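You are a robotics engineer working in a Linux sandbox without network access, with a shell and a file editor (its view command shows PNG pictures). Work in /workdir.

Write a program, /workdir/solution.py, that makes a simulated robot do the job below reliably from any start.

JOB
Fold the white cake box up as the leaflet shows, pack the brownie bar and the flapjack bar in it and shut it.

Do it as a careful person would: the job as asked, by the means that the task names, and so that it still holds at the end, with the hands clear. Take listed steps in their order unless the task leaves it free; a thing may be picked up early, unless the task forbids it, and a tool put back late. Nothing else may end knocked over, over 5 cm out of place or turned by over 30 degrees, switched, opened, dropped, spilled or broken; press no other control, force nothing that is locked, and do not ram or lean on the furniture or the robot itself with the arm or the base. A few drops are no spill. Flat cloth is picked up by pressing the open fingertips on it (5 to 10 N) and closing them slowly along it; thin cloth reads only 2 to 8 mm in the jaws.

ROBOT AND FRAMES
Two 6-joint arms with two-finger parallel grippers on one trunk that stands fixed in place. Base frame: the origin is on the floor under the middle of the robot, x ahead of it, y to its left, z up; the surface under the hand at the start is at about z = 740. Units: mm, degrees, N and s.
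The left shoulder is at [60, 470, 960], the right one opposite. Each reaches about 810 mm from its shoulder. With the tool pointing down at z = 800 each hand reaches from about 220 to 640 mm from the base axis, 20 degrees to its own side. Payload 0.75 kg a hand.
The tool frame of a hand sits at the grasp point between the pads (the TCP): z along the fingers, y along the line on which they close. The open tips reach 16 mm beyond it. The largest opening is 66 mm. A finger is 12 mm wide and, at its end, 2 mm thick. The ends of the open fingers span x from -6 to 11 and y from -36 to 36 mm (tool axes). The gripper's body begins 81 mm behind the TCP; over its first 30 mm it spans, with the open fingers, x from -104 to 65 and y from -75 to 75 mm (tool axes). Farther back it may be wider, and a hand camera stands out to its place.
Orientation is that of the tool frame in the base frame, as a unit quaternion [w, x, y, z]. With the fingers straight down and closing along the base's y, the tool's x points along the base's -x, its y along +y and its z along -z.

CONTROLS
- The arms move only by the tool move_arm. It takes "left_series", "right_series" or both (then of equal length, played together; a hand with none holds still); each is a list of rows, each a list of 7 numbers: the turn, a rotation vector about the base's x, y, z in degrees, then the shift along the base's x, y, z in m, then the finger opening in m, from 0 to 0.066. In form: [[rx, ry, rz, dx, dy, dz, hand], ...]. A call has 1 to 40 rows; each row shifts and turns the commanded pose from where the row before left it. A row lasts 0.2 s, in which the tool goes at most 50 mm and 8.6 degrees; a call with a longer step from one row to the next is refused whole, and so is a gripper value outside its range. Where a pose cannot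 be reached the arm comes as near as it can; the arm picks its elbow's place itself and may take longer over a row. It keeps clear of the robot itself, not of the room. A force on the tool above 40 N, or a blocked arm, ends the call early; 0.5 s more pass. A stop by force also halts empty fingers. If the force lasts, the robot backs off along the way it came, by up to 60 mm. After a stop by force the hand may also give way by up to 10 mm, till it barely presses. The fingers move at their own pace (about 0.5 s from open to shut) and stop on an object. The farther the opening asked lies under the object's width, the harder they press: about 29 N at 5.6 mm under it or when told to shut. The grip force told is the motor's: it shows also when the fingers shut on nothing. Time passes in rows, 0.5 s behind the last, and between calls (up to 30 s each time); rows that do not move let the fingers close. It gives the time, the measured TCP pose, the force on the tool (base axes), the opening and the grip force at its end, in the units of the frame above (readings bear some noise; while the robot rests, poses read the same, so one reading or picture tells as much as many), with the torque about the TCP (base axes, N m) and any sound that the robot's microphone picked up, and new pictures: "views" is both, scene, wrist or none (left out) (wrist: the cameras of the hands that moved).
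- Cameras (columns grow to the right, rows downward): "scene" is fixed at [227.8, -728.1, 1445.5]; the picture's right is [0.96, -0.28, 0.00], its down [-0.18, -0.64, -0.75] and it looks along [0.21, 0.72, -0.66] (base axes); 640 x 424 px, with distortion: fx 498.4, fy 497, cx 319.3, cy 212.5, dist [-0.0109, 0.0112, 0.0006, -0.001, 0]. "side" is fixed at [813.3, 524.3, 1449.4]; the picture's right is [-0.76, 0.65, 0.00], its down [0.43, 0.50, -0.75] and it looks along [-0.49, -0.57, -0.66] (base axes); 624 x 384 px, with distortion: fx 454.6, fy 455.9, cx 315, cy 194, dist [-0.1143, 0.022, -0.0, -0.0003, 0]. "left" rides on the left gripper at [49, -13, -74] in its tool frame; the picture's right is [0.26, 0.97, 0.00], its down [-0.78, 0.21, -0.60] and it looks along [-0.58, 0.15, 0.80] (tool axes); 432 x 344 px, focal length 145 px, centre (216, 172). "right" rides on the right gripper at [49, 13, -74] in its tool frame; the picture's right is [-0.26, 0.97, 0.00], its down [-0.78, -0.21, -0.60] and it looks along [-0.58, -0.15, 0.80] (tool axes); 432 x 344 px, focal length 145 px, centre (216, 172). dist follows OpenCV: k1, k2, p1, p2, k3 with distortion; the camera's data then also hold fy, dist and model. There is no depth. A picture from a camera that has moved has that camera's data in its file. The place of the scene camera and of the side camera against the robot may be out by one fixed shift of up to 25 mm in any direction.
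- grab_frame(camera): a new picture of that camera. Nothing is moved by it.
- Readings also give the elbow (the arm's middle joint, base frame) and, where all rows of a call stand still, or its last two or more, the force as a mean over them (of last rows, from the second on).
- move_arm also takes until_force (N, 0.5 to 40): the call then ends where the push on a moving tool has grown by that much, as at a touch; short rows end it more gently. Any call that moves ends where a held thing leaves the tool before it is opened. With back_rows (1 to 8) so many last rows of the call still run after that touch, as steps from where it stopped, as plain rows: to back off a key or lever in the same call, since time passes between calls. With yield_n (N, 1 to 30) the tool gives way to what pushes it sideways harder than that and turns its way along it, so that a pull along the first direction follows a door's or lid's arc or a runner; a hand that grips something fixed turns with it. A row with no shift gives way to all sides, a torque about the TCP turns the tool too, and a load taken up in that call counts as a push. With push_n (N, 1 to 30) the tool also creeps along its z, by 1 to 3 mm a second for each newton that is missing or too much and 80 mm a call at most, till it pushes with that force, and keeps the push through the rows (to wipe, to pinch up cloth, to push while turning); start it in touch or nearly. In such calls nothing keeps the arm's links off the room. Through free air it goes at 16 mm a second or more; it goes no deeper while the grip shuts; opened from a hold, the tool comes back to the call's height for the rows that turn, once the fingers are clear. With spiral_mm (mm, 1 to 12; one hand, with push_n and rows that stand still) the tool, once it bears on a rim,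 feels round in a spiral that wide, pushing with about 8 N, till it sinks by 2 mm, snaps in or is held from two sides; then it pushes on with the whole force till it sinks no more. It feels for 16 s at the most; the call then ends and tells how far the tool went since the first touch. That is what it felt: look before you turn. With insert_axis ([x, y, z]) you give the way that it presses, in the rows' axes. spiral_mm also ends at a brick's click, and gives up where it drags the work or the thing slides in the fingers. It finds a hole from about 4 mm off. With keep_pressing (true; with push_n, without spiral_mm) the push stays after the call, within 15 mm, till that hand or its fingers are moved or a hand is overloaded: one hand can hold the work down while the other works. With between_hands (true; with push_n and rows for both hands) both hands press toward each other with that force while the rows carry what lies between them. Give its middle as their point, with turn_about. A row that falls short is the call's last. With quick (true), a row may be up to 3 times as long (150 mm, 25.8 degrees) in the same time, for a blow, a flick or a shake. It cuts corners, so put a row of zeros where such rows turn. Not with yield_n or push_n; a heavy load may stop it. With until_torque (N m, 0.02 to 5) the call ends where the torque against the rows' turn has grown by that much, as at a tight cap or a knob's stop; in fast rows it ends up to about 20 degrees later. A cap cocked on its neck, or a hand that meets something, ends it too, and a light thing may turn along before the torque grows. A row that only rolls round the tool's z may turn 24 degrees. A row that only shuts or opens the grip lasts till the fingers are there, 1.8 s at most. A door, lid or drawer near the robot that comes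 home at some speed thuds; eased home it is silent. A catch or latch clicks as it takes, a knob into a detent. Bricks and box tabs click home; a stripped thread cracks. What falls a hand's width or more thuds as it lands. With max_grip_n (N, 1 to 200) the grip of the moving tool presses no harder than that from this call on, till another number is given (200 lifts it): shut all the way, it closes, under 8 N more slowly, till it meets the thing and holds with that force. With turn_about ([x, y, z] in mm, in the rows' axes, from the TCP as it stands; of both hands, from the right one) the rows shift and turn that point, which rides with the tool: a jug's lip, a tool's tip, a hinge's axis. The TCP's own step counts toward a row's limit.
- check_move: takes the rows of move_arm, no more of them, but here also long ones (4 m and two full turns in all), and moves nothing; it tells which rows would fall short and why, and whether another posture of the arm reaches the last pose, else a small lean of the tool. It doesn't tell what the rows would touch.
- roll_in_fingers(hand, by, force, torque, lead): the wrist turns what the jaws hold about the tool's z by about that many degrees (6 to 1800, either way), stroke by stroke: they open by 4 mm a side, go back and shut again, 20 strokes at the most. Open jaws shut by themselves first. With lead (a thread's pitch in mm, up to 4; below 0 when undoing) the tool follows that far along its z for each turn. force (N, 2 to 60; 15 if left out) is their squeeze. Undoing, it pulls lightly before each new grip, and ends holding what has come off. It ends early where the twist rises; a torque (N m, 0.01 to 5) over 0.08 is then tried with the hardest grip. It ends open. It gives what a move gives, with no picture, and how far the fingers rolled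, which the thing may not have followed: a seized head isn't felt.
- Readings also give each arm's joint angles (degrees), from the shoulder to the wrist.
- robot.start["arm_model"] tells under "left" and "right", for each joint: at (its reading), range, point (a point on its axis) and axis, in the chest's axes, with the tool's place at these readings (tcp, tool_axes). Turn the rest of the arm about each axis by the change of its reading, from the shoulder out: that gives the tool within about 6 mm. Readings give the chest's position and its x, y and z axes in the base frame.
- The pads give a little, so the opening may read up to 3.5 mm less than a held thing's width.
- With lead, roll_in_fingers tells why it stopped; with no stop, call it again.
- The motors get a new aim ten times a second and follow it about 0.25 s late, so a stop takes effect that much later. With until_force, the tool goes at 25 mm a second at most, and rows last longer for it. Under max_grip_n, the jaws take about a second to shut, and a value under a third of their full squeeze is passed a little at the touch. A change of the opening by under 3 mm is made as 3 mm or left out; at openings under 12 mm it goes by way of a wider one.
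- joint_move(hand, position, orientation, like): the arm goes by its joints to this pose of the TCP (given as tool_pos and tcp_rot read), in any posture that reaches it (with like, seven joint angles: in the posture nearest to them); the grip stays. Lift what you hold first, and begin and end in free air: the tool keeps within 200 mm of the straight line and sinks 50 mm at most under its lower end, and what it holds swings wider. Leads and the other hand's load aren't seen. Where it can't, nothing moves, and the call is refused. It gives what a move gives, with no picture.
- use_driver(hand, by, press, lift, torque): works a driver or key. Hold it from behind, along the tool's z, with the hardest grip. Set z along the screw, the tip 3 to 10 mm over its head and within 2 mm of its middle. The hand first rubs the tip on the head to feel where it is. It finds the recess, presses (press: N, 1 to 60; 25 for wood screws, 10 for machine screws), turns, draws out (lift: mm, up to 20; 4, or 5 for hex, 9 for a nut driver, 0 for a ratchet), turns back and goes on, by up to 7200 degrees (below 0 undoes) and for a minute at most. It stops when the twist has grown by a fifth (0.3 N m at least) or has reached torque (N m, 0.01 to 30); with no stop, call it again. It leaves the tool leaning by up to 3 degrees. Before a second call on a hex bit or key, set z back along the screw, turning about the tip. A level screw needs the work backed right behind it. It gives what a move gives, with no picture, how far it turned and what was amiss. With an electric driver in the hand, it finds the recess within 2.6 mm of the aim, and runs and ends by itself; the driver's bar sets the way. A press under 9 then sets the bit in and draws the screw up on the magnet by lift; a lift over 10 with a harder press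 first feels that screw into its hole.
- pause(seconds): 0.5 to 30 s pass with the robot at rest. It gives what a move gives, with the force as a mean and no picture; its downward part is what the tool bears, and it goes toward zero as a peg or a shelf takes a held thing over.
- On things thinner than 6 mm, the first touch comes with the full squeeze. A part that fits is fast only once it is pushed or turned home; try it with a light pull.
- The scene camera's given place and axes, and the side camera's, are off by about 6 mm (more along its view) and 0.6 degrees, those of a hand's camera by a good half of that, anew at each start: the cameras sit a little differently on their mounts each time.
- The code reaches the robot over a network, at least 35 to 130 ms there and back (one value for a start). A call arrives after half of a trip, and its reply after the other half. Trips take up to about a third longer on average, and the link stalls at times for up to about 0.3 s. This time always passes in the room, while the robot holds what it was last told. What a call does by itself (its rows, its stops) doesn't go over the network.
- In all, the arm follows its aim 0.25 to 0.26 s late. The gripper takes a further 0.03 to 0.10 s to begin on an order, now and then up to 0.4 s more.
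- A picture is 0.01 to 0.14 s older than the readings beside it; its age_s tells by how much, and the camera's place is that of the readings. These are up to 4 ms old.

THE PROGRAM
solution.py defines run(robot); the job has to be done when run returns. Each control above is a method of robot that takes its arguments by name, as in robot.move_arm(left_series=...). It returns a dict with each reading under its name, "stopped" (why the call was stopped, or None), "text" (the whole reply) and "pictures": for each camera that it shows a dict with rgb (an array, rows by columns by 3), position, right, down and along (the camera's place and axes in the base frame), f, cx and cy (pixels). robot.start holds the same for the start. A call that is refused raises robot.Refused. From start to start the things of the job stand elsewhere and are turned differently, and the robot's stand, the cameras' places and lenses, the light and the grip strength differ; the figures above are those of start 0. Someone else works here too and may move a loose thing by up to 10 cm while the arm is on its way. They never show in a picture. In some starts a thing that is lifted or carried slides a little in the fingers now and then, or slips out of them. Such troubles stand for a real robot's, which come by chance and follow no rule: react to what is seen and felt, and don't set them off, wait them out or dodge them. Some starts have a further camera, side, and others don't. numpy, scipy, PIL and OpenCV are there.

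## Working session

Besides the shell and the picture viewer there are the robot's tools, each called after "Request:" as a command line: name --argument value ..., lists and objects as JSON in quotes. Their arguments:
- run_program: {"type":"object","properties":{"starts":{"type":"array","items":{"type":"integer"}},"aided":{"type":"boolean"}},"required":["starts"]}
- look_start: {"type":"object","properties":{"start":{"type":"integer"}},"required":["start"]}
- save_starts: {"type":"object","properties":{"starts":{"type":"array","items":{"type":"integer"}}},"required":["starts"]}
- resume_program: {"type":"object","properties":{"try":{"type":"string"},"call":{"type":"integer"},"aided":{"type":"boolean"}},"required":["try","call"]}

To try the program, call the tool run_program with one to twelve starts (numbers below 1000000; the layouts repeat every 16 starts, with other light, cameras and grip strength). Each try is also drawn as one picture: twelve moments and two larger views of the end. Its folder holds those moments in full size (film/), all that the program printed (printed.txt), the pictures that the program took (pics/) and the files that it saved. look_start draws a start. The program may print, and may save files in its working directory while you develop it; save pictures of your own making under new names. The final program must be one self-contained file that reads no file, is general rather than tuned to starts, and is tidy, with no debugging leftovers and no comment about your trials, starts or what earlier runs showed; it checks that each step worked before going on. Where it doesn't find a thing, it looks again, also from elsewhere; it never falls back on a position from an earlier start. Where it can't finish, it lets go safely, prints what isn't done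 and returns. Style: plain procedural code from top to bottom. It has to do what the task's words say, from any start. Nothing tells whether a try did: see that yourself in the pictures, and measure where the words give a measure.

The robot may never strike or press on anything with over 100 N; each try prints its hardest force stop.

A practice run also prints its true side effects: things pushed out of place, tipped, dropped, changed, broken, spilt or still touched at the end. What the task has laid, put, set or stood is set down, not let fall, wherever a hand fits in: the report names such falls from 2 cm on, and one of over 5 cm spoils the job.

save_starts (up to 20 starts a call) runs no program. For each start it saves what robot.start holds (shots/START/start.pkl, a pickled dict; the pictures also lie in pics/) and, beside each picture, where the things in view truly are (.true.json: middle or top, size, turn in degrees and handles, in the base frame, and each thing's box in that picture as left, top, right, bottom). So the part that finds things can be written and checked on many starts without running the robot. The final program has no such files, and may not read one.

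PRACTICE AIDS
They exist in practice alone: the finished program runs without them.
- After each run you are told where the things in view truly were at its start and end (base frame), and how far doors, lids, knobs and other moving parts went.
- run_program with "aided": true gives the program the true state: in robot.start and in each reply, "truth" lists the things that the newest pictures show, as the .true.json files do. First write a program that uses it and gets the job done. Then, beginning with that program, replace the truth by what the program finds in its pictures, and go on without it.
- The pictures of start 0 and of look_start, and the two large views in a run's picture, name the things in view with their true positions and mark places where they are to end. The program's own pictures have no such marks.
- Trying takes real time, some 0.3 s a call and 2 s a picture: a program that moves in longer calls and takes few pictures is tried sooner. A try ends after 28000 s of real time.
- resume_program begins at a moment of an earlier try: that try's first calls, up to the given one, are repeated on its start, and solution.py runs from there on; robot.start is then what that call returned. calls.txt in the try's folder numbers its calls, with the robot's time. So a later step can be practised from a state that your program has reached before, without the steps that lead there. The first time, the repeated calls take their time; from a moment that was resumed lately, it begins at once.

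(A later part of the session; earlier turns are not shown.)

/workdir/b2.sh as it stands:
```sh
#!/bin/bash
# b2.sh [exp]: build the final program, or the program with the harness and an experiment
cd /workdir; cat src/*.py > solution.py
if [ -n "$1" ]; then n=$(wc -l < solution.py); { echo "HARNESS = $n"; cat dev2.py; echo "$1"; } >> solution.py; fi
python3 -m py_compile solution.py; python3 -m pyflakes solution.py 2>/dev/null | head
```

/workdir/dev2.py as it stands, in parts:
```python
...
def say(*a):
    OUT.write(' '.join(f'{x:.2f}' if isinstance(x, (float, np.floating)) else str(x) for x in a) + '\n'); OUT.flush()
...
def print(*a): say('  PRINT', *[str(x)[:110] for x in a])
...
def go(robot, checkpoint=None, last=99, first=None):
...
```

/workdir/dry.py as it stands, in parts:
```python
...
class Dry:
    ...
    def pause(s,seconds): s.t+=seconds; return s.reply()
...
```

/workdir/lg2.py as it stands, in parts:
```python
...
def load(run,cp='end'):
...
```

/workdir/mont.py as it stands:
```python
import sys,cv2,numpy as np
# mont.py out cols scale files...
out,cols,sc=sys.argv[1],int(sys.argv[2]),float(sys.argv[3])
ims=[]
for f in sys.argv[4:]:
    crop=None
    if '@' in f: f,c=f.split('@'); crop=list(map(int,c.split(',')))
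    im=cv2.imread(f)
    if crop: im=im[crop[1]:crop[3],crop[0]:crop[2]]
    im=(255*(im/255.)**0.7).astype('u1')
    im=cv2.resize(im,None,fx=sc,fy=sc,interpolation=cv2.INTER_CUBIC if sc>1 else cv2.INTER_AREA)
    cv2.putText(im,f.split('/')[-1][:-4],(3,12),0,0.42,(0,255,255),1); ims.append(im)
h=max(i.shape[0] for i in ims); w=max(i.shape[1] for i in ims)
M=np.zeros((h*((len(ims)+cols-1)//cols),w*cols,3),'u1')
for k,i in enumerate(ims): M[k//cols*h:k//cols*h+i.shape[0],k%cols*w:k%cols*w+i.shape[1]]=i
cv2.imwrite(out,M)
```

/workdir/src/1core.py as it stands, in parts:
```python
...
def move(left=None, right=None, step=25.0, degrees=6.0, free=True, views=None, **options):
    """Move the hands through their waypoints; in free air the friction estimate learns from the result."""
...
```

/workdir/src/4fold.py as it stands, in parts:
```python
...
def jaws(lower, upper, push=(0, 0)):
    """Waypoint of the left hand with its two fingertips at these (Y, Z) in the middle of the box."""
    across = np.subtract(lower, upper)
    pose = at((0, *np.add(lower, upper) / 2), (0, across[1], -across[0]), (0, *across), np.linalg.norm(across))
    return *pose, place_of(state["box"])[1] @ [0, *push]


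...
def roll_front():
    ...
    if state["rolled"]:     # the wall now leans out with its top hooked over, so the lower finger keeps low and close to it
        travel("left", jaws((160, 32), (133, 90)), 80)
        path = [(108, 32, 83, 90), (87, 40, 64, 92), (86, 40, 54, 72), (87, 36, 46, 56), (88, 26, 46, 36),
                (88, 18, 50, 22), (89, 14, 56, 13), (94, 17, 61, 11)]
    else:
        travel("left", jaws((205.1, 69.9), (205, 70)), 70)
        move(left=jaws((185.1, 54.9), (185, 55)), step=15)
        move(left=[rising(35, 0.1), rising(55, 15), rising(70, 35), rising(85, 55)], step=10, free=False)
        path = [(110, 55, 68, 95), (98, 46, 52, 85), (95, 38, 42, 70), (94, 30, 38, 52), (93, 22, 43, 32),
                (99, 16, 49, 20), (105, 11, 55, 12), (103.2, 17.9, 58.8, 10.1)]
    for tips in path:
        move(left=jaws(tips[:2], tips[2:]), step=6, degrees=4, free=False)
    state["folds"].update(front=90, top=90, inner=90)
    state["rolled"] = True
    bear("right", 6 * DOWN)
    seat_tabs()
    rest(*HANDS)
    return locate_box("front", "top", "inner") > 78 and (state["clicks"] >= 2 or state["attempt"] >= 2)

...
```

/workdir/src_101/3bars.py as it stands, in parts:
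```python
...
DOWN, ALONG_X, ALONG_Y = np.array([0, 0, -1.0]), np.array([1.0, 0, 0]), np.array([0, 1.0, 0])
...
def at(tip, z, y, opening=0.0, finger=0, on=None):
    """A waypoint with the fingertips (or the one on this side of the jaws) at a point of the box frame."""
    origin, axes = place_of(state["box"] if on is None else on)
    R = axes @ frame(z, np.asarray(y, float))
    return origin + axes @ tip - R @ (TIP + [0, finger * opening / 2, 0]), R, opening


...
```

```bash
cd /workdir; for d in runs/107_* runs/097_* runs/095_*; do echo -n "$(basename $d) "; grep -E '^STEP 1[2-7] ' $d/out.txt | sed -E 's/.*\| //' | tr '\n' '|'; echo; done; grep -n -E '^(32|33|34)[0-9]\b' runs/107_start123/calls.txt | cut -c1-170 | head -40
```

```text
107_start119 LS=87 LFE=87|RFE=88|IW=10|LS=89 IW=16|||
107_start120 LFE=99|RFE=89 LFE=84 LBE=90|LFE=88 IW=11|IW=18|||
107_start121 LFE=90|RS=90 RFE=88|IW=10|IW=17|||
107_start122 LFE=88|RFE=88|LS=91 IW=8|RS=90 IW=15|||
107_start123 LFE=91|RS=90 RFE=88 RBE=86|IW=17|IW=22||RBE=82|
107_start124 LFE=89|RFE=89|IW=11|IW=15|||
107_start125 LFE=89|RFE=88|IW=8|IW=14|||
107_start126 LFE=89|RFE=87|RS=86 IW=8|IW=14|||
097_start111 LFE=89|RFE=88 RBE=84|IW=7|IW=12|||
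097_start112 LFE=90|RFE=88|IW=7|IW=13|||
097_start113 LFE=90|RS=90 RFE=87|IW=7|IW=12|||
097_start114 LFE=88 RBE=107 LBE=105|RS=83 LS=92 RFE=92 RBE=97 LBE=111|LFE=90 IW=8|LFE=88 IW=14|||
097_start115 LFE=88|RFE=86|IW=8|IW=13|||
097_start116 LFE=90|RFE=88|IW=8|IW=14|||
097_start117 LFE=89|RFE=88|LS=91 IW=9|IW=13|||
097_start118 LFE=86|RFE=88|IW=8|LS=90 IW=13|||
095_start104 LFE=88|RFE=90|IW=6|IW=10|||
095_start105 LFE=90|RS=90 RFE=89|IW=6|IW=11|||
095_start106 LFE=89|RFE=88|IW=6|IW=10|||
095_start107 LFE=96|RFE=99 LFE=92 RBE=90|RFE=96 IW=7|RFE=94 IW=11|||
095_start108 LFE=90|RFE=88|IW=8|IW=13|||
095_start109 LFE=90|RFE=88 RBE=86|IW=9|IW=13|||
095_start110 LFE=89|RFE=90|RS=86 IW=8|RFE=88 IW=13|||
095_start111 
320:320 634.6 s move_arm
321:321 635.6 s move_arm
322:322 637.2 s move_arm
323:323 638.5 s move_arm
324:324 639.9 s move_arm
325:325 644.1 s move_arm
326:326 645.5 s move_arm
327:327 647.5 s move_arm
328:328 651.6 s move_arm
329:329 655.2 s pause
330:330 658.2 s move_arm
331:331 658.2 s grab_frame
332:332 658.3 s grab_frame
333:333 658.4 s grab_frame
334:334 658.7 s grab_frame
335:335 660.2 s move_arm
336:336 661.4 s move_arm
337:337 664.2 s move_arm
338:338 666.0 s move_arm
339:339 667.5 s move_arm
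340:340 668.8 s move_arm
341:341 670.2 s move_arm
342:342 671.6 s move_arm
343:343 672.7 s move_arm
344:344 673.9 s move_arm
345:345 675.3 s move_arm
346:346 676.6 s move_arm
347:347 677.8 s move_arm
348:348 679.8 s move_arm
349:349 681.1 s move_arm
```

```bash
cd /workdir; ./b2.sh "def run(robot): trace('roll_front','seat_tabs', views='both'); G['ATTEMPTS']=1; go(robot, ('107_start123', 16), last=17)"
```

```text
(no output)
```

Request:
resume_program --try "107_start123" --call 334 --aided true

```text
start 123: the program ran to its end; ended at 703 s after 41 calls; force stops 1, the hardest at 41 N; side effects: none; picture: runs/108_start123/film.png
truly, at the start (base frame, mm): white cake box middle [359.0, -59.0, 741.0], turned 158.0 degrees; brownie bar middle [312.0, 265.0, 749.0], turned 131.0 degrees; white cake box inside top [358.0, -61.0, 743.0], turned 158.0 degrees; flapjack bar middle [596.0, 224.0, 749.0], turned 162.0 degrees; white cake box right side middle [258.0, -18.0, 741.0], turned to -0.0 degrees (shut 90.0, open 0.0); white cake box right back ear middle [216.0, -122.0, 741.0], turned to 0.0 degrees (shut 90.0, open 0.0); white cake box right front ear middle [301.0, 86.0, 741.0], turned to -0.0 degrees (shut 90.0, open 0.0); white cake box back wall middle [315.0, -164.0, 741.0], turned to -0.0 degrees (shut 90.0, open 0.0); white cake box front wall middle [402.0, 45.0, 741.0], turned to -0.0 degrees (shut 90.0, open 0.0); white cake box wall top middle [413.0, 73.0, 741.0], turned to -0.0 degrees (shut 90.0, open 0.0); white cake box left side middle [459.0, -100.0, 741.0], turned to -0.0 degrees (shut 90.0, open 0.0); white cake box inner wall middle [424.0, 100.0, 741.0], turned to -0.0 degrees (shut 90.0, open 0.0);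 white cake box left back ear middle [416.0, -205.0, 741.0], turned to 0.0 degrees (shut 90.0, open 0.0); white cake box left front ear middle [501.0, 4.0, 741.0], turned to -0.0 degrees (shut 90.0, open 0.0); white cake box right lid wing middle [183.0, -230.0, 741.0], turned to 0.0 degrees (shut 90.0, open 0.0); white cake box lid middle [274.0, -264.0, 741.0], turned to -0.0 degrees (shut 90.0, open 0.0)
truly, at the end (base frame, mm): white cake box middle [394.0, -16.0, 741.0], turned 177.0 degrees; brownie bar middle [446.0, 316.0, 749.0], turned 90.0 degrees; white cake box inside top [394.0, -17.0, 743.0], turned 177.0 degrees; flapjack bar middle [539.0, 393.0, 749.0], turned 120.0 degrees; white cake box lid flap middle [379.0, -340.0, 742.0], turned to 0.3 degrees (shut 90.0, open 0.0); white cake box lid middle [384.0, -237.0, 742.0], turned to -0.0 degrees (shut 90.0, open 0.0); white cake box right lid wing middle [286.0, -236.0, 742.0], turned to 0.1 degrees (shut 90.0, open 0.0); white cake box left lid wing middle [481.0, -245.0, 742.0], turned to 0.2 degrees (shut 90.0, open 0.0); white cake box inner wall middle [399.0, 112.0, 814.0], turned to 34.6 degrees (shut 90.0, open 0.0); white cake box wall top middle [399.0, 107.0, 785.0], turned to -1.0 degrees (shut 90.0, open 0.0); white cake box back wall middle [389.0, -129.0, 742.0], turned to 0.0 degrees (shut 90.0, open 0.0); white cake box right back ear middle [338.0, -99.0, 768.0], turned to 86.1 degrees (shut 90.0, open 0.0); white cake box left back ear middle [441.0, -103.0, 767.0], turned to 86.6 degrees (shut 90.0, open 0.0); white cake box front wall middle [398.0, 88.0, 762.0], turned to 50.5 degrees (shut 90.0, open 0.0); white cake box right front ear middle [345.0, 71.0, 768.0], turned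 to 88.2 degrees (shut 90.0, open 0.0); white cake box left front ear middle [449.0, 65.0, 767.0], turned to 90.8 degrees (shut 90.0, open 0.0)
truly, parts that move: white cake box right side turns from 90 (shut) to 0 (open) degrees: -0 at the start, -0 to 156.8 on the way, 89.6 at the end; white cake box right back ear turns from 90 (shut) to 0 (open) degrees: 0 at the start, -65.1 to 159.4 on the way, 86.1 at the end; white cake box right front ear turns from 90 (shut) to 0 (open) degrees: -0 at the start, -65.1 to 149.5 on the way, 88.2 at the end; white cake box back wall turns from 90 (shut) to 0 (open) degrees: -0 at the start, -0.2 to 4.2 on the way, 0 at the end; white cake box front wall turns from 90 (shut) to 0 (open) degrees: -0 at the start, -0.1 to 90.5 on the way, 50.5 at the end; white cake box wall top turns from 90 (shut) to 0 (open) degrees: -0 at the start, -8.5 to 24.8 on the way, -1 at the end; white cake box left side turns from 90 (shut) to 0 (open) degrees: -0 at the start, -0 to 156.6 on the way, 91.8 at the end; white cake box inner wall turns from 90 (shut) to 0 (open) degrees: -0 at the start, -0 to 97.7 on the way, 34.6 at the end
```

```bash
cd /workdir; d=$(ls -d runs/* | tail -1); cut -c1-200 $d/out.txt; ls $d/pics | grep png | tr '\n' ' '
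```

```text
  #337 roll_front:1194 L tip=[ -0.2 184.8  54.7] miss=[-0.2 -0.2 -0.2] F=[-11.   6.   6.] w=0 g=25.4 dbox [1.4 0.3 1. ] RS=90 LS=92 RFE=88 LFE=91 RBE=86 LBE=87 FW=42 IW=23
  #339 roll_front:1195 L tip=[ -0.2 116.2  74.1] miss=[-0.2  2.9 -0.6] F=[-10.   8.   5.] w=55 g=0.2 dbox [0.4 0.3 1. ] FW=74 WT=3 IW=26
  #341 roll_front:1199 L tip=[-0.4 90.7 73.4] miss=[-0.4  1.7 -1.6] F=[-12.  12.   5.] w=58 g=0.1 dbox [0.4 0.3 1. ] FW=89 IW=29
  #343 roll_front:1199 L tip=[ 0.5 77.6 65.2] miss=[ 0.5  2.6 -0.3] F=[-11.  13.   6.] w=61 g=0.1 dbox [0.4 0.3 0. ] RFE=90 WT=11 IW=42
  #345 roll_front:1199 L tip=[ 0.8 71.  55.2] miss=[0.8 2.5 1.2] F=[-13.  15.   5.] w=61 g=0.1 dbox [0.4 0.3 0. ] WT=22 IW=55
  #347 roll_front:1199 L tip=[ 1.  67.2 43.7] miss=[1.  1.2 2.7] F=[-13.  13.   6.] w=61 g=0.0 dbox [0.4 0.3 0. ] WT=25 IW=74
  #349 roll_front:1199 L tip=[ 0.5 67.5 31. ] miss=[ 0.5 -0.5  4. ] F=[-13.  15.   5.] w=51 g=0.1 dbox [0.4 0.3 0. ] IW=98
  #351 roll_front:1199 L tip=[-0.3 76.  18.2] miss=[-0.3  2.   0.2] F=[-14.  17.   3.] w=51 g=0.4 dbox [0.4 0.3 0. ] RFE=88 FW=69 WT=9 IW=53
  #353 roll_front:1199 L tip=[ 0.8 82.5 12.3] miss=[0.8 2.5 0.8] F=[-14.  16.   4.] w=51 g=0.5 dbox [0.4 0.3 0. ] FW=64
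  #355 roll_front:1199 L tip=[ 0.7 83.4 14.3] miss=[0.7 2.4 0.3] F=[-16.  22.   3.] w=45 g=0.1 dbox [0.4 0.3 0. ] FW=75
  #357 grip seat_tabs:1227 25.20 33.20
  #359 seat_tabs:1228 L tip=[ 6.3 81.7 31.8] miss=[ 6.3 -0.3 16.8] F=[ 9. -9.  8.] w=2 g=32.9 dbox [ 3.4 -5.7  0. ] FW=88 WT=-8 IW=17
  PRINT Cut short: the inner wall doesn't lie against the front wall
  #361 grip back_off:1482 1.90 32.90
  #363 grip back_off:1482 0.00 26.10
  SEARCH [390.6 -19.3  -2. ] -> [390.6 -19.3  -3.2]
STEP 17 roll_front FAILED call 369 t=694 cpu=1 peak 28 l roll_front:1199 | FW=50 WT=-1 IW=35
END RS=90 LS=92 RFE=88 LFE=91 RBE=86 LBE=87 FW=50 WT=-1 IW=35 BW=0 LID=-0 RW=0 LW=0 LF=0 [ 35. 334.   9.] [123. 416.   9.]
381_scene.png 383_left.png 383_scene.png 384_scene.png 385_left.png 385_scene.png 386_scene.png 387_left.png 387_scene.png 388_scene.png 389_left.png 389_scene.png 390_scene.png 391_left.png 391_scene.png 392_scene.png 393_left.png 393_scene.png 394_scene.png 395_left.png 395_scene.png 396_scene.png 397_left.png 397_scene.png 398_scene.png 399_left.png 399_scene.png 400_scene.png 401_left.png 401_scene.png 402_scene.png 405_left.png 405_scene.png 406_scene.png 413_scene.png 414_left.png 415_right.png 416_scene.png 
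```

```bash
cd /workdir; d=runs/108_start123; python3 mont.py v/a.png 3 1.3 $d/pics/387_left.png $d/pics/389_left.png $d/pics/391_left.png $d/pics/393_left.png $d/pics/395_left.png $d/pics/397_left.png; grep 'STEP 16' runs/107_start12[24]/out.txt | cut -c1-80; python3 - <<'EOF'
import pickle
for run in ('108_start123',):
  for n,r,q,b,f,w in pickle.load(open(f'/workdir/runs/{run}/log.pkl','rb')):
    t=r.get('truth',[])
    if isinstance(t,dict): t=t['things']
    if n in (341,345,347,349):
        print(n,[(a['name'].replace('white cake box ',''),a['centre'],a.get('now'),a.get('tilt')) for a in t if any(k in a['name'] for k in ('front','top','inner','side')) or a['name'].endswith('box')])
EOF
```

```text
runs/107_start122/out.txt:STEP 16 raise_front ok call 279 t=589 cpu=1 peak 23 r 
runs/107_start124/out.txt:STEP 16 raise_front ok call 311 t=640 cpu=1 peak 23 r Traceback (most recent call last):
  File "<stdin>", line 7, in <module>
KeyError: 'centre'
```

View /workdir/v/a.png

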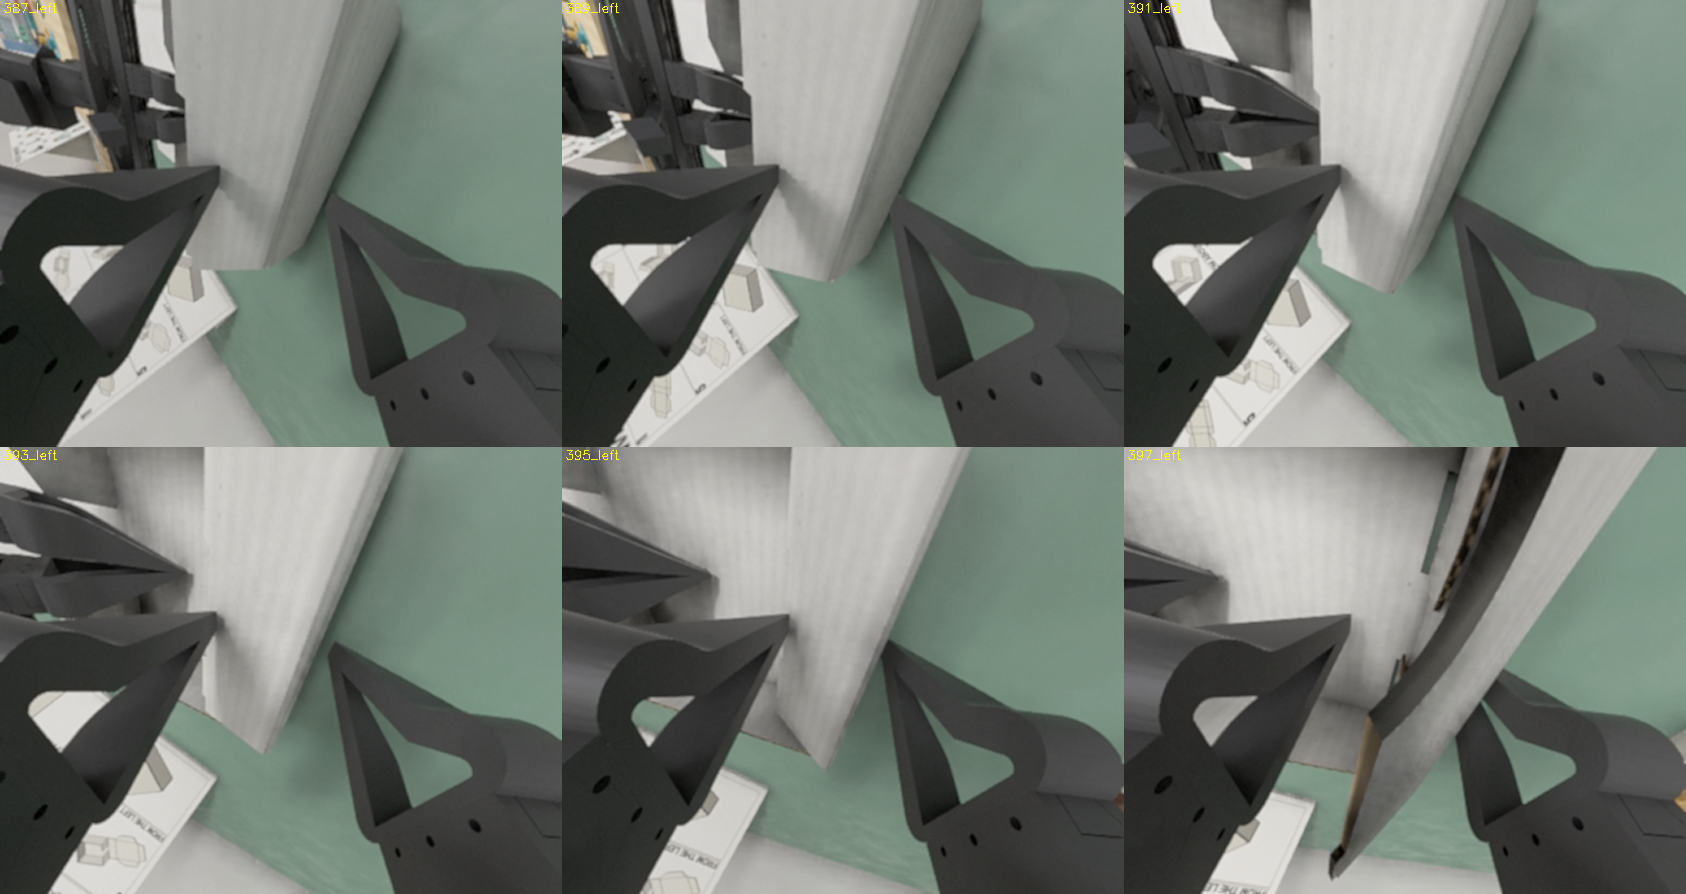

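```bash
cd /workdir; ./b2.sh "def run(robot): trace('roll_front','seat_tabs', views='both'); G['ATTEMPTS']=1; go(robot, ('107_start124', 16), last=17)"
```

```text
(no output)
```

Request:
resume_program --try "107_start124" --call 311 --aided true

```text
start 124: the program ran to its end; ended at 692 s after 45 calls; force stops 0; side effects: none; picture: runs/109_start124/film.png
truly, at the start (base frame, mm): white cake box middle [343.0, -166.0, 741.0], turned 160.0 degrees; brownie bar middle [322.0, 100.0, 749.0], turned -9.0 degrees; white cake box inside top [342.0, -167.0, 743.0], turned 160.0 degrees; flapjack bar middle [525.0, 177.0, 749.0], turned 114.0 degrees; white cake box left back ear middle [406.0, -308.0, 741.0], turned to 0.0 degrees (shut 90.0, open 0.0); white cake box inner wall middle [402.0, -3.0, 741.0], turned to -0.0 degrees (shut 90.0, open 0.0); white cake box left lid wing middle [358.0, -410.0, 741.0], turned to 0.0 degrees (shut 90.0, open 0.0); white cake box right front ear middle [280.0, -23.0, 741.0], turned to -0.0 degrees (shut 90.0, open 0.0); white cake box left side middle [445.0, -203.0, 741.0], turned to -0.0 degrees (shut 90.0, open 0.0); white cake box wall top middle [392.0, -31.0, 741.0], turned to -0.0 degrees (shut 90.0, open 0.0); white cake box front wall middle [382.0, -59.0, 741.0], turned to -0.0 degrees (shut 90.0, open 0.0); white cake box back wall middle [304.0, -272.0, 741.0], turned to -0.0 degrees (shut 90.0, open 0.0); white cake box lid middle [267.0, -374.0, 741.0], turned to 0.0 degrees (shut 90.0, open 0.0); leaflet middle [736.0, -238.0, 873.0], turned -105.0 degrees; white cake box left front ear middle [483.0, -97.0, 741.0], turned to -0.0 degrees (shut 90.0, open 0.0); white cake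 box right side middle [241.0, -129.0, 741.0], turned to -0.0 degrees (shut 90.0, open 0.0)
truly, at the end (base frame, mm): white cake box middle [386.0, -15.0, 742.0], turned 178.0 degrees; brownie bar middle [435.0, 343.0, 749.0], turned 119.0 degrees; white cake box inside top [386.0, -17.0, 743.0], turned 178.0 degrees; flapjack bar middle [536.0, 390.0, 749.0], turned 121.0 degrees; white cake box lid flap middle [375.0, -340.0, 742.0], turned to 0.1 degrees (shut 90.0, open 0.0); white cake box lid middle [378.0, -237.0, 741.0], turned to -0.0 degrees (shut 90.0, open 0.0); white cake box right lid wing middle [281.0, -237.0, 742.0], turned to 0.1 degrees (shut 90.0, open 0.0); white cake box left lid wing middle [476.0, -243.0, 742.0], turned to 0.1 degrees (shut 90.0, open 0.0); white cake box back wall middle [382.0, -129.0, 741.0], turned to -0.0 degrees (shut 90.0, open 0.0); white cake box right back ear middle [331.0, -98.0, 767.0], turned to 88.3 degrees (shut 90.0, open 0.0); white cake box left back ear middle [434.0, -100.0, 767.0], turned to 89.5 degrees (shut 90.0, open 0.0); white cake box wall top middle [388.0, 68.0, 795.0], turned to 90.1 degrees (shut 90.0, open 0.0); white cake box right front ear middle [337.0, 70.0, 767.0], turned to 89.6 degrees (shut 90.0, open 0.0); white cake box front wall middle [388.0, 71.0, 768.0], turned to 89.5 degrees (shut 90.0, open 0.0); white cake box inner wall middle [388.0, 64.0, 768.0], turned to 89.2 degrees (shut 90.0, open 0.0); white cake box right side middle [305.0, -13.0, 768.0], turned to 91.3 degrees (shut 90.0, open 0.0)
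truly, parts that move: white cake box left back ear turns from 90 (shut) to 0 (open) degrees: 0 at the start, -71.9 to 161.3 on the way, 89.5 at the end; white cake box inner wall turns from 90 (shut) to 0 (open) degrees: -0 at the start, -0 to 110.4 on the way, 89.2 at the end; white cake box left lid wing turns from 90 (shut) to 0 (open) degrees: 0 at the start, 0 to 0.1 on the way, 0.1 at the end; white cake box right front ear turns from 90 (shut) to 0 (open) degrees: -0 at the start, -63.1 to 150.5 on the way, 89.6 at the end; white cake box left side turns from 90 (shut) to 0 (open) degrees: -0 at the start, -0 to 159 on the way, 91.4 at the end; white cake box wall top turns from 90 (shut) to 0 (open) degrees: -0 at the start, -0.1 to 96 on the way, 90.1 at the end; white cake box front wall turns from 90 (shut) to 0 (open) degrees: -0 at the start, -0.1 to 90.6 on the way, 89.5 at the end; white cake box back wall turns from 90 (shut) to 0 (open) degrees: -0 at the start, -0.9 to -0 on the way, -0 at the end
```

```bash
cd /workdir; d=$(ls -d runs/* | tail -1); cut -c1-200 $d/out.txt | head -16; python3 - $d <<'EOF'
import pickle,sys
for run,ns in (('runs/108_start123',(341,345,347,349)),(sys.argv[1],(318,322,324,326))):
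  for n,r,q,b,f,w in pickle.load(open(f'/workdir/{run}/log.pkl','rb')):
    t=r.get('truth',[])
    if isinstance(t,dict): t=t['things']
    if n in ns:
        print(n,[(a['name'].replace('white cake box ',''),a.get('centre'),a.get('now'),a.get('tilt')) for a in t if any(k in a['name'] for k in ('front','wall top','inner',' side')) or a['name'].endswith('box')])
EOF
```

```text
  #314 roll_front:1194 L tip=[ -0.4 187.1  53.7] miss=[-0.4  2.  -1.2] F=[-9.  4.  6.] w=0 g=18.0 dbox [ 3.5 -1.1  0. ] RS=91 LS=92 RFE=89 LFE=89 RBE=88 LBE=90 FW=45 IW=18
  #316 roll_front:1195 L tip=[ -0.3 113.7  72.7] miss=[-0.3  0.4 -2. ] F=[-8.  7.  5.] w=55 g=0.0 dbox [ 3.5 -1.1  0. ] FW=79 WT=3 IW=20
  #318 roll_front:1199 L tip=[-1.1 90.5 72.4] miss=[-1.1  1.5 -2.6] F=[-10.   9.   4.] w=57 g=0.0 dbox [ 3.5 -1.1  0. ] FW=90 WT=6 IW=25
  #320 roll_front:1199 L tip=[-0.7 77.2 64.4] miss=[-0.7  2.2 -1.1] F=[-9. 12.  5.] w=60 g=0.0 dbox [ 3.5 -1.1  0. ] WT=16 IW=39
  #322 roll_front:1199 L tip=[ 0.1 69.  55.2] miss=[0.1 0.5 1.2] F=[-10.  12.   5.] w=60 g=0.0 dbox [ 3.5 -1.1  0. ] WT=35 IW=41
  #324 roll_front:1199 L tip=[-0.2 66.1 43.7] miss=[-0.2  0.1  2.7] F=[-10.  11.   5.] w=60 g=0.0 dbox [ 3.5 -1.1  0. ] WT=55
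  #326 roll_front:1199 L tip=[-0.5 65.8 29.8] miss=[-0.5 -2.2  2.8] F=[-9. 12.  6.] w=52 g=0.5 dbox [ 3.5 -1.1  0. ] WT=69 IW=51
  #328 roll_front:1199 L tip=[-2.5 71.8 19.3] miss=[-2.5 -2.2  1.3] F=[-11.  13.   4.] w=52 g=0.3 dbox [ 3.5 -1.1  0. ] FW=88 WT=87
  #330 roll_front:1199 L tip=[-2.8 76.5 12.1] miss=[-2.8 -3.5  0.6] F=[-10.  11.   5.] w=52 g=1.0 dbox [ 3.5 -1.1  0. ] WT=94
  #332 roll_front:1199 L tip=[-3.2 77.8 14.1] miss=[-3.2 -3.2  0.1] F=[-10.  14.   2.] w=46 g=1.7 dbox [ 3.5 -1.1  0. ] IW=55
  #334 grip seat_tabs:1227 22.10 18.20
  #336 seat_tabs:1228 L tip=[-0.4 83.6 14.4] miss=[-0.4  1.6 -0.6] F=[ 12. -13.  -4.] w=8 g=21.1 dbox [ 4.5 -2.1 -1. ] FW=90 WT=70 IW=110
  #337 grip seat_tabs:1235 8.70 11.60
  HEARD 338 click, click roll_front:1203>seat_tabs:1236>stroke:1216
  #339 stroke:1216 L tip=[-2.7 83.9  2.9] miss=[-2.7  0.9 -2.1] F=[ 1.  2. 27.] w=9 g=11.7 dbox [ 4.5 -2.1 -1. ] WT=81 IW=100
  #343 seat_tabs:1250 L tip=[-8.3 81.2 78.3] miss=[-5.  -2.5 -1.7] F=[-1.  1. -6.] w=45 g=0.0 dbox [ 4.5 -2.1 -1. ] 
341 [('white cake box', [391.0, -19.0, 741.0], None, 0), ('inner wall', [393.0, 54.0, 824.0], 28.6, None), ('wall top', [394.0, 68.0, 798.0], 4.2, None), ('front wall', [394.0, 68.0, 768.0], 89.1, None), ('left front ear', [445.0, 62.0, 767.0], 91.0, None), ('right front ear', [341.0, 66.0, 768.0], 89.6, None), ('left side', [472.0, -21.0, 768.0], 91.9, None), ('right side', [310.0, -17.0, 768.0], 89.7, None)]
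345 [('white cake box', [391.0, -19.0, 741.0], None, 0), ('wall top', [394.0, 65.0, 798.0], 21.9, None), ('inner wall', [393.0, 39.0, 807.0], 54.7, None), ('front wall', [394.0, 67.0, 768.0], 90.5, None), ('left front ear', [445.0, 62.0, 767.0], 91.0, None), ('right front ear', [341.0, 65.0, 768.0], 90.1, None), ('left side', [472.0, -21.0, 768.0], 91.9, None), ('right side', [310.0, -17.0, 768.0], 89.7, None)]
347 [('white cake box', [391.0, -19.0, 741.0], None, 0), ('wall top', [394.0, 65.0, 798.0], 24.8, None), ('inner wall', [393.0, 38.0, 797.0], 73.5, None), ('front wall', [394.0, 67.0, 768.0], 90.5, None), ('left front ear', [445.0, 62.0, 767.0], 91.0, None), ('right front ear', [341.0, 65.0, 768.0], 90.1, None), ('left side', [472.0, -21.0, 768.0], 91.9, None), ('right side', [310.0, -17.0, 768.0], 89.7, None)]
349 [('white cake box', [391.0, -19.0, 741.0], None, 0), ('inner wall', [393.0, 42.0, 787.0], 97.7, None), ('wall top', [394.0, 65.0, 798.0], 24.3, None), ('front wall', [394.0, 67.0, 768.0], 90.5, None), ('left front ear', [445.0, 62.0, 767.0], 91.0, None), ('right front ear', [341.0, 65.0, 768.0], 90.0, None), ('left side', [472.0, -21.0, 768.0], 91.9, None), ('right side', [310.0, -17.0, 768.0], 89.7, None)]
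318 [('white cake box', [385.0, -14.0, 741.0], None, 0), ('inner wall', [386.0, 57.0, 824.0], 25.0, None), ('wall top', [387.0, 72.0, 798.0], 6.4, None), ('front wall', [387.0, 72.0, 768.0], 90.5, None), ('left front ear', [438.0, 68.0, 767.0], 90.0, None), ('right front ear', [335.0, 70.0, 767.0], 90.0, None), ('right side', [304.0, -12.0, 768.0], 91.4, None), ('left side', [465.0, -16.0, 768.0], 91.9, None)]
322 [('white cake box', [385.0, -14.0, 741.0], None, 0), ('wall top', [387.0, 70.0, 797.0], 35.2, None), ('inner wall', [386.0, 42.0, 806.0], 40.8, None), ('front wall', [387.0, 72.0, 768.0], 90.5, None), ('left front ear', [438.0, 68.0, 767.0], 90.1, None), ('right front ear', [335.0, 70.0, 767.0], 90.1, None), ('right side', [304.0, -12.0, 768.0], 91.4, None), ('left side', [465.0, -16.0, 768.0], 91.9, None)]
324 [('white cake box', [385.0, -14.0, 741.0], None, 0), ('wall top', [387.0, 69.0, 797.0], 55.1, None), ('inner wall', [386.0, 40.0, 795.0], 40.8, None), ('front wall', [387.0, 72.0, 768.0], 90.5, None), ('left front ear', [438.0, 68.0, 767.0], 90.1, None), ('right front ear', [335.0, 70.0, 767.0], 90.1, None), ('right side', [304.0, -12.0, 768.0], 91.4, None), ('left side', [465.0, -16.0, 768.0], 91.9, None)]
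326 [('white cake box', [385.0, -14.0, 741.0], None, 0), ('inner wall', [386.0, 43.0, 784.0], 50.7, None), ('wall top', [387.0, 69.0, 796.0], 69.3, None), ('front wall', [387.0, 72.0, 768.0], 90.2, None), ('left front ear', [438.0, 68.0, 767.0], 89.7, None), ('right front ear', [335.0, 70.0, 767.0], 89.7, None), ('right side', [304.0, -12.0, 768.0], 91.4, None), ('left side', [465.0, -16.0, 768.0], 91.6, None)]
```

```bash
cd /workdir; python3 - <<'EOF'
s=open('src/4fold.py').read()
old='''        path = [(110, 55, 68, 95), (98, 46, 52, 85), (95, 38, 42, 70), (94, 30, 38, 52), (93, 22, 43, 32),
                (99, 16, 49, 20), (105, 11, 55, 12), (103.2, 17.9, 58.8, 10.1)]
'''
new='''        path = [(110, 55, 68, 95), (98, 46, 52, 85), (95, 38, 42, 70), (92, 34, 40, 54), (90, 30, 45, 36),
                (90, 24, 53, 24), (90, 17, 61, 17), (92, 14, 69, 13)]
'''
assert old in s
open('src/4fold.py','w').write(s.replace(old,new))
EOF
cat >> dev2.py <<'EOF'
def any_resume(robot, runs, step, last):
    """Find the checkpoint that belongs to this resumed start by its time."""
    t = robot.pause(seconds=0.5)['t'] - 0.7
    best = min(runs, key=lambda r: abs(t - float([l for l in open(f'/workdir/runs/{r}/out.txt') if l.startswith(f'STEP {step} ')][0].split('t=')[1].split()[0])))
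    say('CP', best, t); go(robot, (best, step), last=last)
EOF
./b2.sh "def run(robot): trace('roll_front','seat_tabs'); G['ATTEMPTS']=1; any_resume(robot, ['107_start123', '107_start124'], 16, 17)"
```

```text
(no output)
```

Request:
resume_program --try "107_start123" --call 334 --aided true

```text
start 123: the program ran to its end; ended at 699 s after 35 calls; force stops 0; side effects: none; picture: runs/110_start123/film.png
truly, at the start (base frame, mm): white cake box middle [359.0, -59.0, 741.0], turned 158.0 degrees; brownie bar middle [312.0, 265.0, 749.0], turned 131.0 degrees; white cake box inside top [358.0, -61.0, 743.0], turned 158.0 degrees; flapjack bar middle [596.0, 224.0, 749.0], turned 162.0 degrees; white cake box right side middle [258.0, -18.0, 741.0], turned to -0.0 degrees (shut 90.0, open 0.0); white cake box right back ear middle [216.0, -122.0, 741.0], turned to 0.0 degrees (shut 90.0, open 0.0); white cake box right front ear middle [301.0, 86.0, 741.0], turned to -0.0 degrees (shut 90.0, open 0.0); white cake box back wall middle [315.0, -164.0, 741.0], turned to -0.0 degrees (shut 90.0, open 0.0); white cake box front wall middle [402.0, 45.0, 741.0], turned to -0.0 degrees (shut 90.0, open 0.0); white cake box wall top middle [413.0, 73.0, 741.0], turned to -0.0 degrees (shut 90.0, open 0.0); white cake box left side middle [459.0, -100.0, 741.0], turned to -0.0 degrees (shut 90.0, open 0.0); white cake box inner wall middle [424.0, 100.0, 741.0], turned to -0.0 degrees (shut 90.0, open 0.0); white cake box left back ear middle [416.0, -205.0, 741.0], turned to 0.0 degrees (shut 90.0, open 0.0); white cake box left front ear middle [501.0, 4.0, 741.0], turned to -0.0 degrees (shut 90.0, open 0.0); white cake box right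 lid wing middle [183.0, -230.0, 741.0], turned to 0.0 degrees (shut 90.0, open 0.0); white cake box lid middle [274.0, -264.0, 741.0], turned to -0.0 degrees (shut 90.0, open 0.0)
truly, at the end (base frame, mm): white cake box middle [393.0, -43.0, 742.0], turned 178.0 degrees; brownie bar middle [446.0, 316.0, 749.0], turned 90.0 degrees; white cake box inside top [393.0, -45.0, 743.0], turned 178.0 degrees; flapjack bar middle [539.0, 393.0, 749.0], turned 120.0 degrees; white cake box lid flap middle [381.0, -368.0, 742.0], turned to 0.2 degrees (shut 90.0, open 0.0); white cake box lid middle [385.0, -264.0, 741.0], turned to 0.0 degrees (shut 90.0, open 0.0); white cake box right lid wing middle [287.0, -264.0, 742.0], turned to 0.1 degrees (shut 90.0, open 0.0); white cake box left lid wing middle [482.0, -271.0, 742.0], turned to 0.1 degrees (shut 90.0, open 0.0); white cake box back wall middle [389.0, -156.0, 742.0], turned to -0.0 degrees (shut 90.0, open 0.0); white cake box right back ear middle [338.0, -126.0, 768.0], turned to 86.1 degrees (shut 90.0, open 0.0); white cake box left back ear middle [441.0, -131.0, 767.0], turned to 85.5 degrees (shut 90.0, open 0.0); white cake box wall top middle [398.0, 78.0, 786.0], turned to 7.5 degrees (shut 90.0, open 0.0); white cake box inner wall middle [397.0, 64.0, 809.0], turned to 70.6 degrees (shut 90.0, open 0.0); white cake box front wall middle [397.0, 60.0, 762.0], turned to 51.2 degrees (shut 90.0, open 0.0); white cake box right front ear middle [344.0, 43.0, 768.0], turned to 88.2 degrees (shut 90.0, open 0.0); white cake box right side middle [312.0, -40.0, 768.0], turned to 89.7 degrees (shut 90.0, open 0.0)
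truly, parts that move: white cake box right side turns from 90 (shut) to 0 (open) degrees: -0 at the start, -0 to 89.7 on the way, 89.7 at the end; white cake box right back ear turns from 90 (shut) to 0 (open) degrees: 0 at the start, 0 to 86.1 on the way, 86.1 at the end; white cake box right front ear turns from 90 (shut) to 0 (open) degrees: -0 at the start, -0 to 90.1 on the way, 88.2 at the end; white cake box back wall turns from 90 (shut) to 0 (open) degrees: -0 at the start, -0 to 0.9 on the way, -0 at the end; white cake box front wall turns from 90 (shut) to 0 (open) degrees: -0 at the start, -0 to 90.5 on the way, 51.2 at the end; white cake box wall top turns from 90 (shut) to 0 (open) degrees: -0 at the start, -0 to 21.8 on the way, 7.5 at the end; white cake box left side turns from 90 (shut) to 0 (open) degrees: -0 at the start, -0 to 91.9 on the way, 91.9 at the end; white cake box inner wall turns from 90 (shut) to 0 (open) degrees: -0 at the start, -0 to 133.4 on the way, 70.6 at the end
```

Request:
resume_program --try "107_start124" --call 311 --aided true

```text
start 124: the program ran to its end; ended at 683 s after 35 calls; force stops 0; side effects: none; picture: runs/111_start124/film.png
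truly, at the start (base frame, mm): white cake box middle [343.0, -166.0, 741.0], turned 160.0 degrees; brownie bar middle [322.0, 100.0, 749.0], turned -9.0 degrees; white cake box inside top [342.0, -167.0, 743.0], turned 160.0 degrees; flapjack bar middle [525.0, 177.0, 749.0], turned 114.0 degrees; white cake box left back ear middle [406.0, -308.0, 741.0], turned to 0.0 degrees (shut 90.0, open 0.0); white cake box inner wall middle [402.0, -3.0, 741.0], turned to -0.0 degrees (shut 90.0, open 0.0); white cake box left lid wing middle [358.0, -410.0, 741.0], turned to 0.0 degrees (shut 90.0, open 0.0); white cake box right front ear middle [280.0, -23.0, 741.0], turned to -0.0 degrees (shut 90.0, open 0.0); white cake box left side middle [445.0, -203.0, 741.0], turned to -0.0 degrees (shut 90.0, open 0.0); white cake box wall top middle [392.0, -31.0, 741.0], turned to -0.0 degrees (shut 90.0, open 0.0); white cake box front wall middle [382.0, -59.0, 741.0], turned to -0.0 degrees (shut 90.0, open 0.0); white cake box back wall middle [304.0, -272.0, 741.0], turned to -0.0 degrees (shut 90.0, open 0.0); white cake box lid middle [267.0, -374.0, 741.0], turned to 0.0 degrees (shut 90.0, open 0.0); leaflet middle [736.0, -238.0, 873.0], turned -105.0 degrees; white cake box left front ear middle [483.0, -97.0, 741.0], turned to -0.0 degrees (shut 90.0, open 0.0); white cake box right side middle [241.0, -129.0, 741.0], turned to -0.0 degrees (shut 90.0, open 0.0)
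truly, at the end (base frame, mm): white cake box middle [387.0, -19.0, 742.0], turned 178.0 degrees; brownie bar middle [435.0, 343.0, 749.0], turned 119.0 degrees; white cake box inside top [387.0, -21.0, 743.0], turned 178.0 degrees; flapjack bar middle [536.0, 390.0, 749.0], turned 121.0 degrees; white cake box lid flap middle [376.0, -344.0, 742.0], turned to 0.1 degrees (shut 90.0, open 0.0); white cake box lid middle [380.0, -241.0, 741.0], turned to 0.0 degrees (shut 90.0, open 0.0); white cake box right lid wing middle [282.0, -241.0, 742.0], turned to 0.1 degrees (shut 90.0, open 0.0); white cake box left lid wing middle [477.0, -247.0, 742.0], turned to 0.1 degrees (shut 90.0, open 0.0); white cake box wall top middle [391.0, 99.0, 787.0], turned to 52.2 degrees (shut 90.0, open 0.0); white cake box back wall middle [384.0, -133.0, 742.0], turned to -0.0 degrees (shut 90.0, open 0.0); white cake box inner wall middle [391.0, 81.0, 810.0], turned to 26.7 degrees (shut 90.0, open 0.0); white cake box right back ear middle [333.0, -102.0, 767.0], turned to 88.0 degrees (shut 90.0, open 0.0); white cake box left back ear middle [436.0, -104.0, 767.0], turned to 89.6 degrees (shut 90.0, open 0.0); white cake box front wall middle [391.0, 84.0, 762.0], turned to 51.7 degrees (shut 90.0, open 0.0); white cake box right front ear middle [339.0, 66.0, 767.0], turned to 88.9 degrees (shut 90.0, open 0.0); white cake box left front ear middle [442.0, 63.0, 767.0], turned to 88.6 degrees (shut 90.0, open 0.0)
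truly, parts that move: white cake box left back ear turns from 90 (shut) to 0 (open) degrees: 0 at the start, 0 to 90.1 on the way, 89.6 at the end; white cake box inner wall turns from 90 (shut) to 0 (open) degrees: -0 at the start, -0 to 53.1 on the way, 26.7 at the end; white cake box left lid wing turns from 90 (shut) to 0 (open) degrees: 0 at the start, 0 to 0.1 on the way, 0.1 at the end; white cake box right front ear turns from 90 (shut) to 0 (open) degrees: -0 at the start, -0 to 90.3 on the way, 88.9 at the end; white cake box left side turns from 90 (shut) to 0 (open) degrees: -0 at the start, -0 to 91.9 on the way, 91.4 at the end; white cake box wall top turns from 90 (shut) to 0 (open) degrees: -0 at the start, -0 to 97 on the way, 52.2 at the end; white cake box front wall turns from 90 (shut) to 0 (open) degrees: -0 at the start, -0 to 90.5 on the way, 51.7 at the end; white cake box back wall turns from 90 (shut) to 0 (open) degrees: -0 at the start, -0 to -0 on the way, -0 at the end
```

```bash
cd /workdir; for d in $(ls -d runs/* | tail -2); do sed -E 's/dbox \[[^]]*\]//; s/roll_front:[0-9]*//' $d/out.txt | cut -c1-150 | tail -n +5; done
```

```text
  #343  L tip=[ 1.4 76.7 65.2] miss=[ 1.4  1.7 -0.3] F=[-11.  12.   6.] w=61 g=0.0  RFE=90 FW=90 WT=11 IW=43
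  #345  L tip=[ 1.4 70.6 54.6] miss=[1.4 2.1 0.6] F=[-11.  13.   4.] w=61 g=0.1  WT=21 IW=57
  #347  L tip=[ 1.9 67.2 45.5] miss=[1.9 1.2 1.5] F=[-13.  14.   6.] w=56 g=0.1  IW=76
  #349  L tip=[ 1.7 67.3 35.6] miss=[ 1.7 -0.2  2.6] F=[-14.  16.   5.] w=46 g=0.4  IW=100
  #351  L tip=[ 1.  71.6 26.7] miss=[1.  0.1 2.7] F=[-14.  18.   6.] w=37 g=0.9  FW=87 WT=18 IW=121
  STOP 352  stopped in row 3 (left hand): the held thing left the tool; the commanded pose is now the measu [-2.  2.  1.] [0. 1. 1.]
  PRINT Cut short: stopped in row 3 (left hand): the held thing left the tool; the commanded pose is now the measured one
  #356 grip back_off:1482 0.00 26.10
  SEARCH [390.6 -19.3  -2. ] -> [386.6 -47.3  -2. ]
STEP 17 roll_front FAILED call 362 t=689 cpu=1 peak 23 l  | RFE=88 FW=51 WT=8 IW=71
END RS=90 LS=92 RFE=88 LFE=91 RBE=86 LBE=86 FW=51 WT=8 IW=71 BW=-0 LID=0 RW=0 LW=0 LF=0 [ 40. 361.   9.] [131. 441.   9.]
  #320  L tip=[-0.5 77.5 64.5] miss=[-0.5  2.5 -1. ] F=[-10.  12.   6.] w=60 g=0.0  WT=16 IW=39
  #322  L tip=[ 0.1 69.3 55.4] miss=[0.1 0.8 1.4] F=[-8. 10.  6.] w=60 g=0.4  WT=35 IW=41
  #324  L tip=[-0.  66.3 47. ] miss=[-0.   0.3  3. ] F=[-10.  12.   4.] w=56 g=0.0  WT=52
  #326  L tip=[ 0.5 66.3 36.4] miss=[ 0.5 -1.2  3.4] F=[-11.  13.   5.] w=46 g=0.6  WT=69 IW=48
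  #328  L tip=[-0.3 70.5 26. ] miss=[-0.3 -1.   2. ] F=[-11.  14.   5.] w=37 g=1.1  WT=88
  STOP 329  stopped in row 3 (left hand): the held thing left the tool; the commanded pose is now the measu [-0.  1. -0.] [0. 0. 4.]
  PRINT Cut short: stopped in row 3 (left hand): the held thing left the tool; the commanded pose is now the measured one
  #333 grip back_off:1482 0.00 17.30
  SEARCH [381.5 -12.9  -1. ] -> [385.5 -24.9  -2.2]
STEP 17 roll_front FAILED call 339 t=673 cpu=1 peak 24 r >travel:325 | FW=52 WT=52 IW=27
END RS=91 LS=91 RFE=89 LFE=89 RBE=88 LBE=90 FW=52 WT=52 IW=27 BW=-0 LID=0 RW=0 LW=0 LF=0 [ 35. 363.   9.] [135. 414.   9.]
```

```bash
cd /workdir; python3 - <<'EOF'
s=open('src/4fold.py').read()
old='''        path = [(110, 55, 68, 95), (98, 46, 52, 85), (95, 38, 42, 70), (92, 34, 40, 54), (90, 30, 45, 36),
                (90, 24, 53, 24), (90, 17, 61, 17), (92, 14, 69, 13)]
    for tips in path:
        move(left=jaws(tips[:2], tips[2:]), step=6, degrees=4, free=False)
'''
new='''        path = [(110, 55, 68, 95), (98, 46, 52, 85), (95, 38, 42, 70), (92, 34, 40, 54), (91, 29, 45, 35),
                (92, 22, 53, 22)]
    for tips in path:
        move(left=jaws(tips[:2], tips[2:]), step=6, degrees=4, free=False)
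    move(left=[at((0, y, height), DOWN, ALONG_Y) for y, height in ((76, 17), (79, 15), (82, 15))], step=3, free=False, max_grip_n=10)
'''
assert old in s
open('src/4fold.py','w').write(s.replace(old,new))
EOF
./b2.sh "def run(robot): trace('roll_front','seat_tabs'); G['ATTEMPTS']=1; any_resume(robot, ['107_start123', '107_start124'], 16, 17)"
```

```text
(no output)
```

Request:
resume_program --try "107_start123" --call 334 --aided true

```text
start 123: the program ran to its end; ended at 738 s after 65 calls; force stops 0; side effects: none; picture: runs/112_start123/film.png
truly, at the start (base frame, mm): white cake box middle [359.0, -59.0, 741.0], turned 158.0 degrees; brownie bar middle [312.0, 265.0, 749.0], turned 131.0 degrees; white cake box inside top [358.0, -61.0, 743.0], turned 158.0 degrees; flapjack bar middle [596.0, 224.0, 749.0], turned 162.0 degrees; white cake box right side middle [258.0, -18.0, 741.0], turned to -0.0 degrees (shut 90.0, open 0.0); white cake box right back ear middle [216.0, -122.0, 741.0], turned to 0.0 degrees (shut 90.0, open 0.0); white cake box right front ear middle [301.0, 86.0, 741.0], turned to -0.0 degrees (shut 90.0, open 0.0); white cake box back wall middle [315.0, -164.0, 741.0], turned to -0.0 degrees (shut 90.0, open 0.0); white cake box front wall middle [402.0, 45.0, 741.0], turned to -0.0 degrees (shut 90.0, open 0.0); white cake box wall top middle [413.0, 73.0, 741.0], turned to -0.0 degrees (shut 90.0, open 0.0); white cake box left side middle [459.0, -100.0, 741.0], turned to -0.0 degrees (shut 90.0, open 0.0); white cake box inner wall middle [424.0, 100.0, 741.0], turned to -0.0 degrees (shut 90.0, open 0.0); white cake box left back ear middle [416.0, -205.0, 741.0], turned to 0.0 degrees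 (shut 90.0, open 0.0); white cake box left front ear middle [501.0, 4.0, 741.0], turned to -0.0 degrees (shut 90.0, open 0.0); white cake box right lid wing middle [183.0, -230.0, 741.0], turned to 0.0 degrees (shut 90.0, open 0.0); white cake box lid middle [274.0, -264.0, 741.0], turned to -0.0 degrees (shut 90.0, open 0.0)
truly, at the end (base frame, mm): white cake box middle [397.0, -17.0, 742.0], turned 178.0 degrees; brownie bar middle [446.0, 316.0, 749.0], turned 90.0 degrees; white cake box inside top [397.0, -19.0, 743.0], turned 178.0 degrees; flapjack bar middle [539.0, 393.0, 749.0], turned 120.0 degrees; white cake box lid flap middle [386.0, -341.0, 742.0], turned to 0.2 degrees (shut 90.0, open 0.0); white cake box lid middle [389.0, -238.0, 741.0], turned to 0.0 degrees (shut 90.0, open 0.0); white cake box right lid wing middle [292.0, -238.0, 742.0], turned to 0.1 degrees (shut 90.0, open 0.0); white cake box left lid wing middle [487.0, -245.0, 742.0], turned to 0.1 degrees (shut 90.0, open 0.0); white cake box back wall middle [393.0, -130.0, 742.0], turned to -0.0 degrees (shut 90.0, open 0.0); white cake box right back ear middle [342.0, -100.0, 768.0], turned to 86.1 degrees (shut 90.0, open 0.0); white cake box left back ear middle [446.0, -104.0, 767.0], turned to 86.0 degrees (shut 90.0, open 0.0); white cake box wall top middle [400.0, 67.0, 794.0], turned to 92.2 degrees (shut 90.0, open 0.0); white cake box right front ear middle [349.0, 68.0, 768.0], turned to 89.6 degrees (shut 90.0, open 0.0); white cake box front wall middle [401.0, 70.0, 768.0], turned to 89.5 degrees (shut 90.0, open 0.0); white cake box inner wall middle [400.0, 63.0, 768.0], turned to 87.0 degrees (shut 90.0, open 0.0); white cake box left front ear middle [452.0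, 65.0, 767.0], turned to 89.6 degrees (shut 90.0, open 0.0)
truly, parts that move: white cake box right side turns from 90 (shut) to 0 (open) degrees: -0 at the start, -0 to 90.7 on the way, 90.7 at the end; white cake box right back ear turns from 90 (shut) to 0 (open) degrees: 0 at the start, 0 to 86.1 on the way, 86.1 at the end; white cake box right front ear turns from 90 (shut) to 0 (open) degrees: -0 at the start, -0 to 90.1 on the way, 89.6 at the end; white cake box back wall turns from 90 (shut) to 0 (open) degrees: -0 at the start, -0.5 to 0.3 on the way, -0 at the end; white cake box front wall turns from 90 (shut) to 0 (open) degrees: -0 at the start, -0 to 90.7 on the way, 89.5 at the end; white cake box wall top turns from 90 (shut) to 0 (open) degrees: -0 at the start, -0 to 94 on the way, 92.2 at the end; white cake box left side turns from 90 (shut) to 0 (open) degrees: -0 at the start, -0 to 91.9 on the way, 91.4 at the end; white cake box inner wall turns from 90 (shut) to 0 (open) degrees: -0 at the start, -0 to 134.3 on the way, 87 at the end
```

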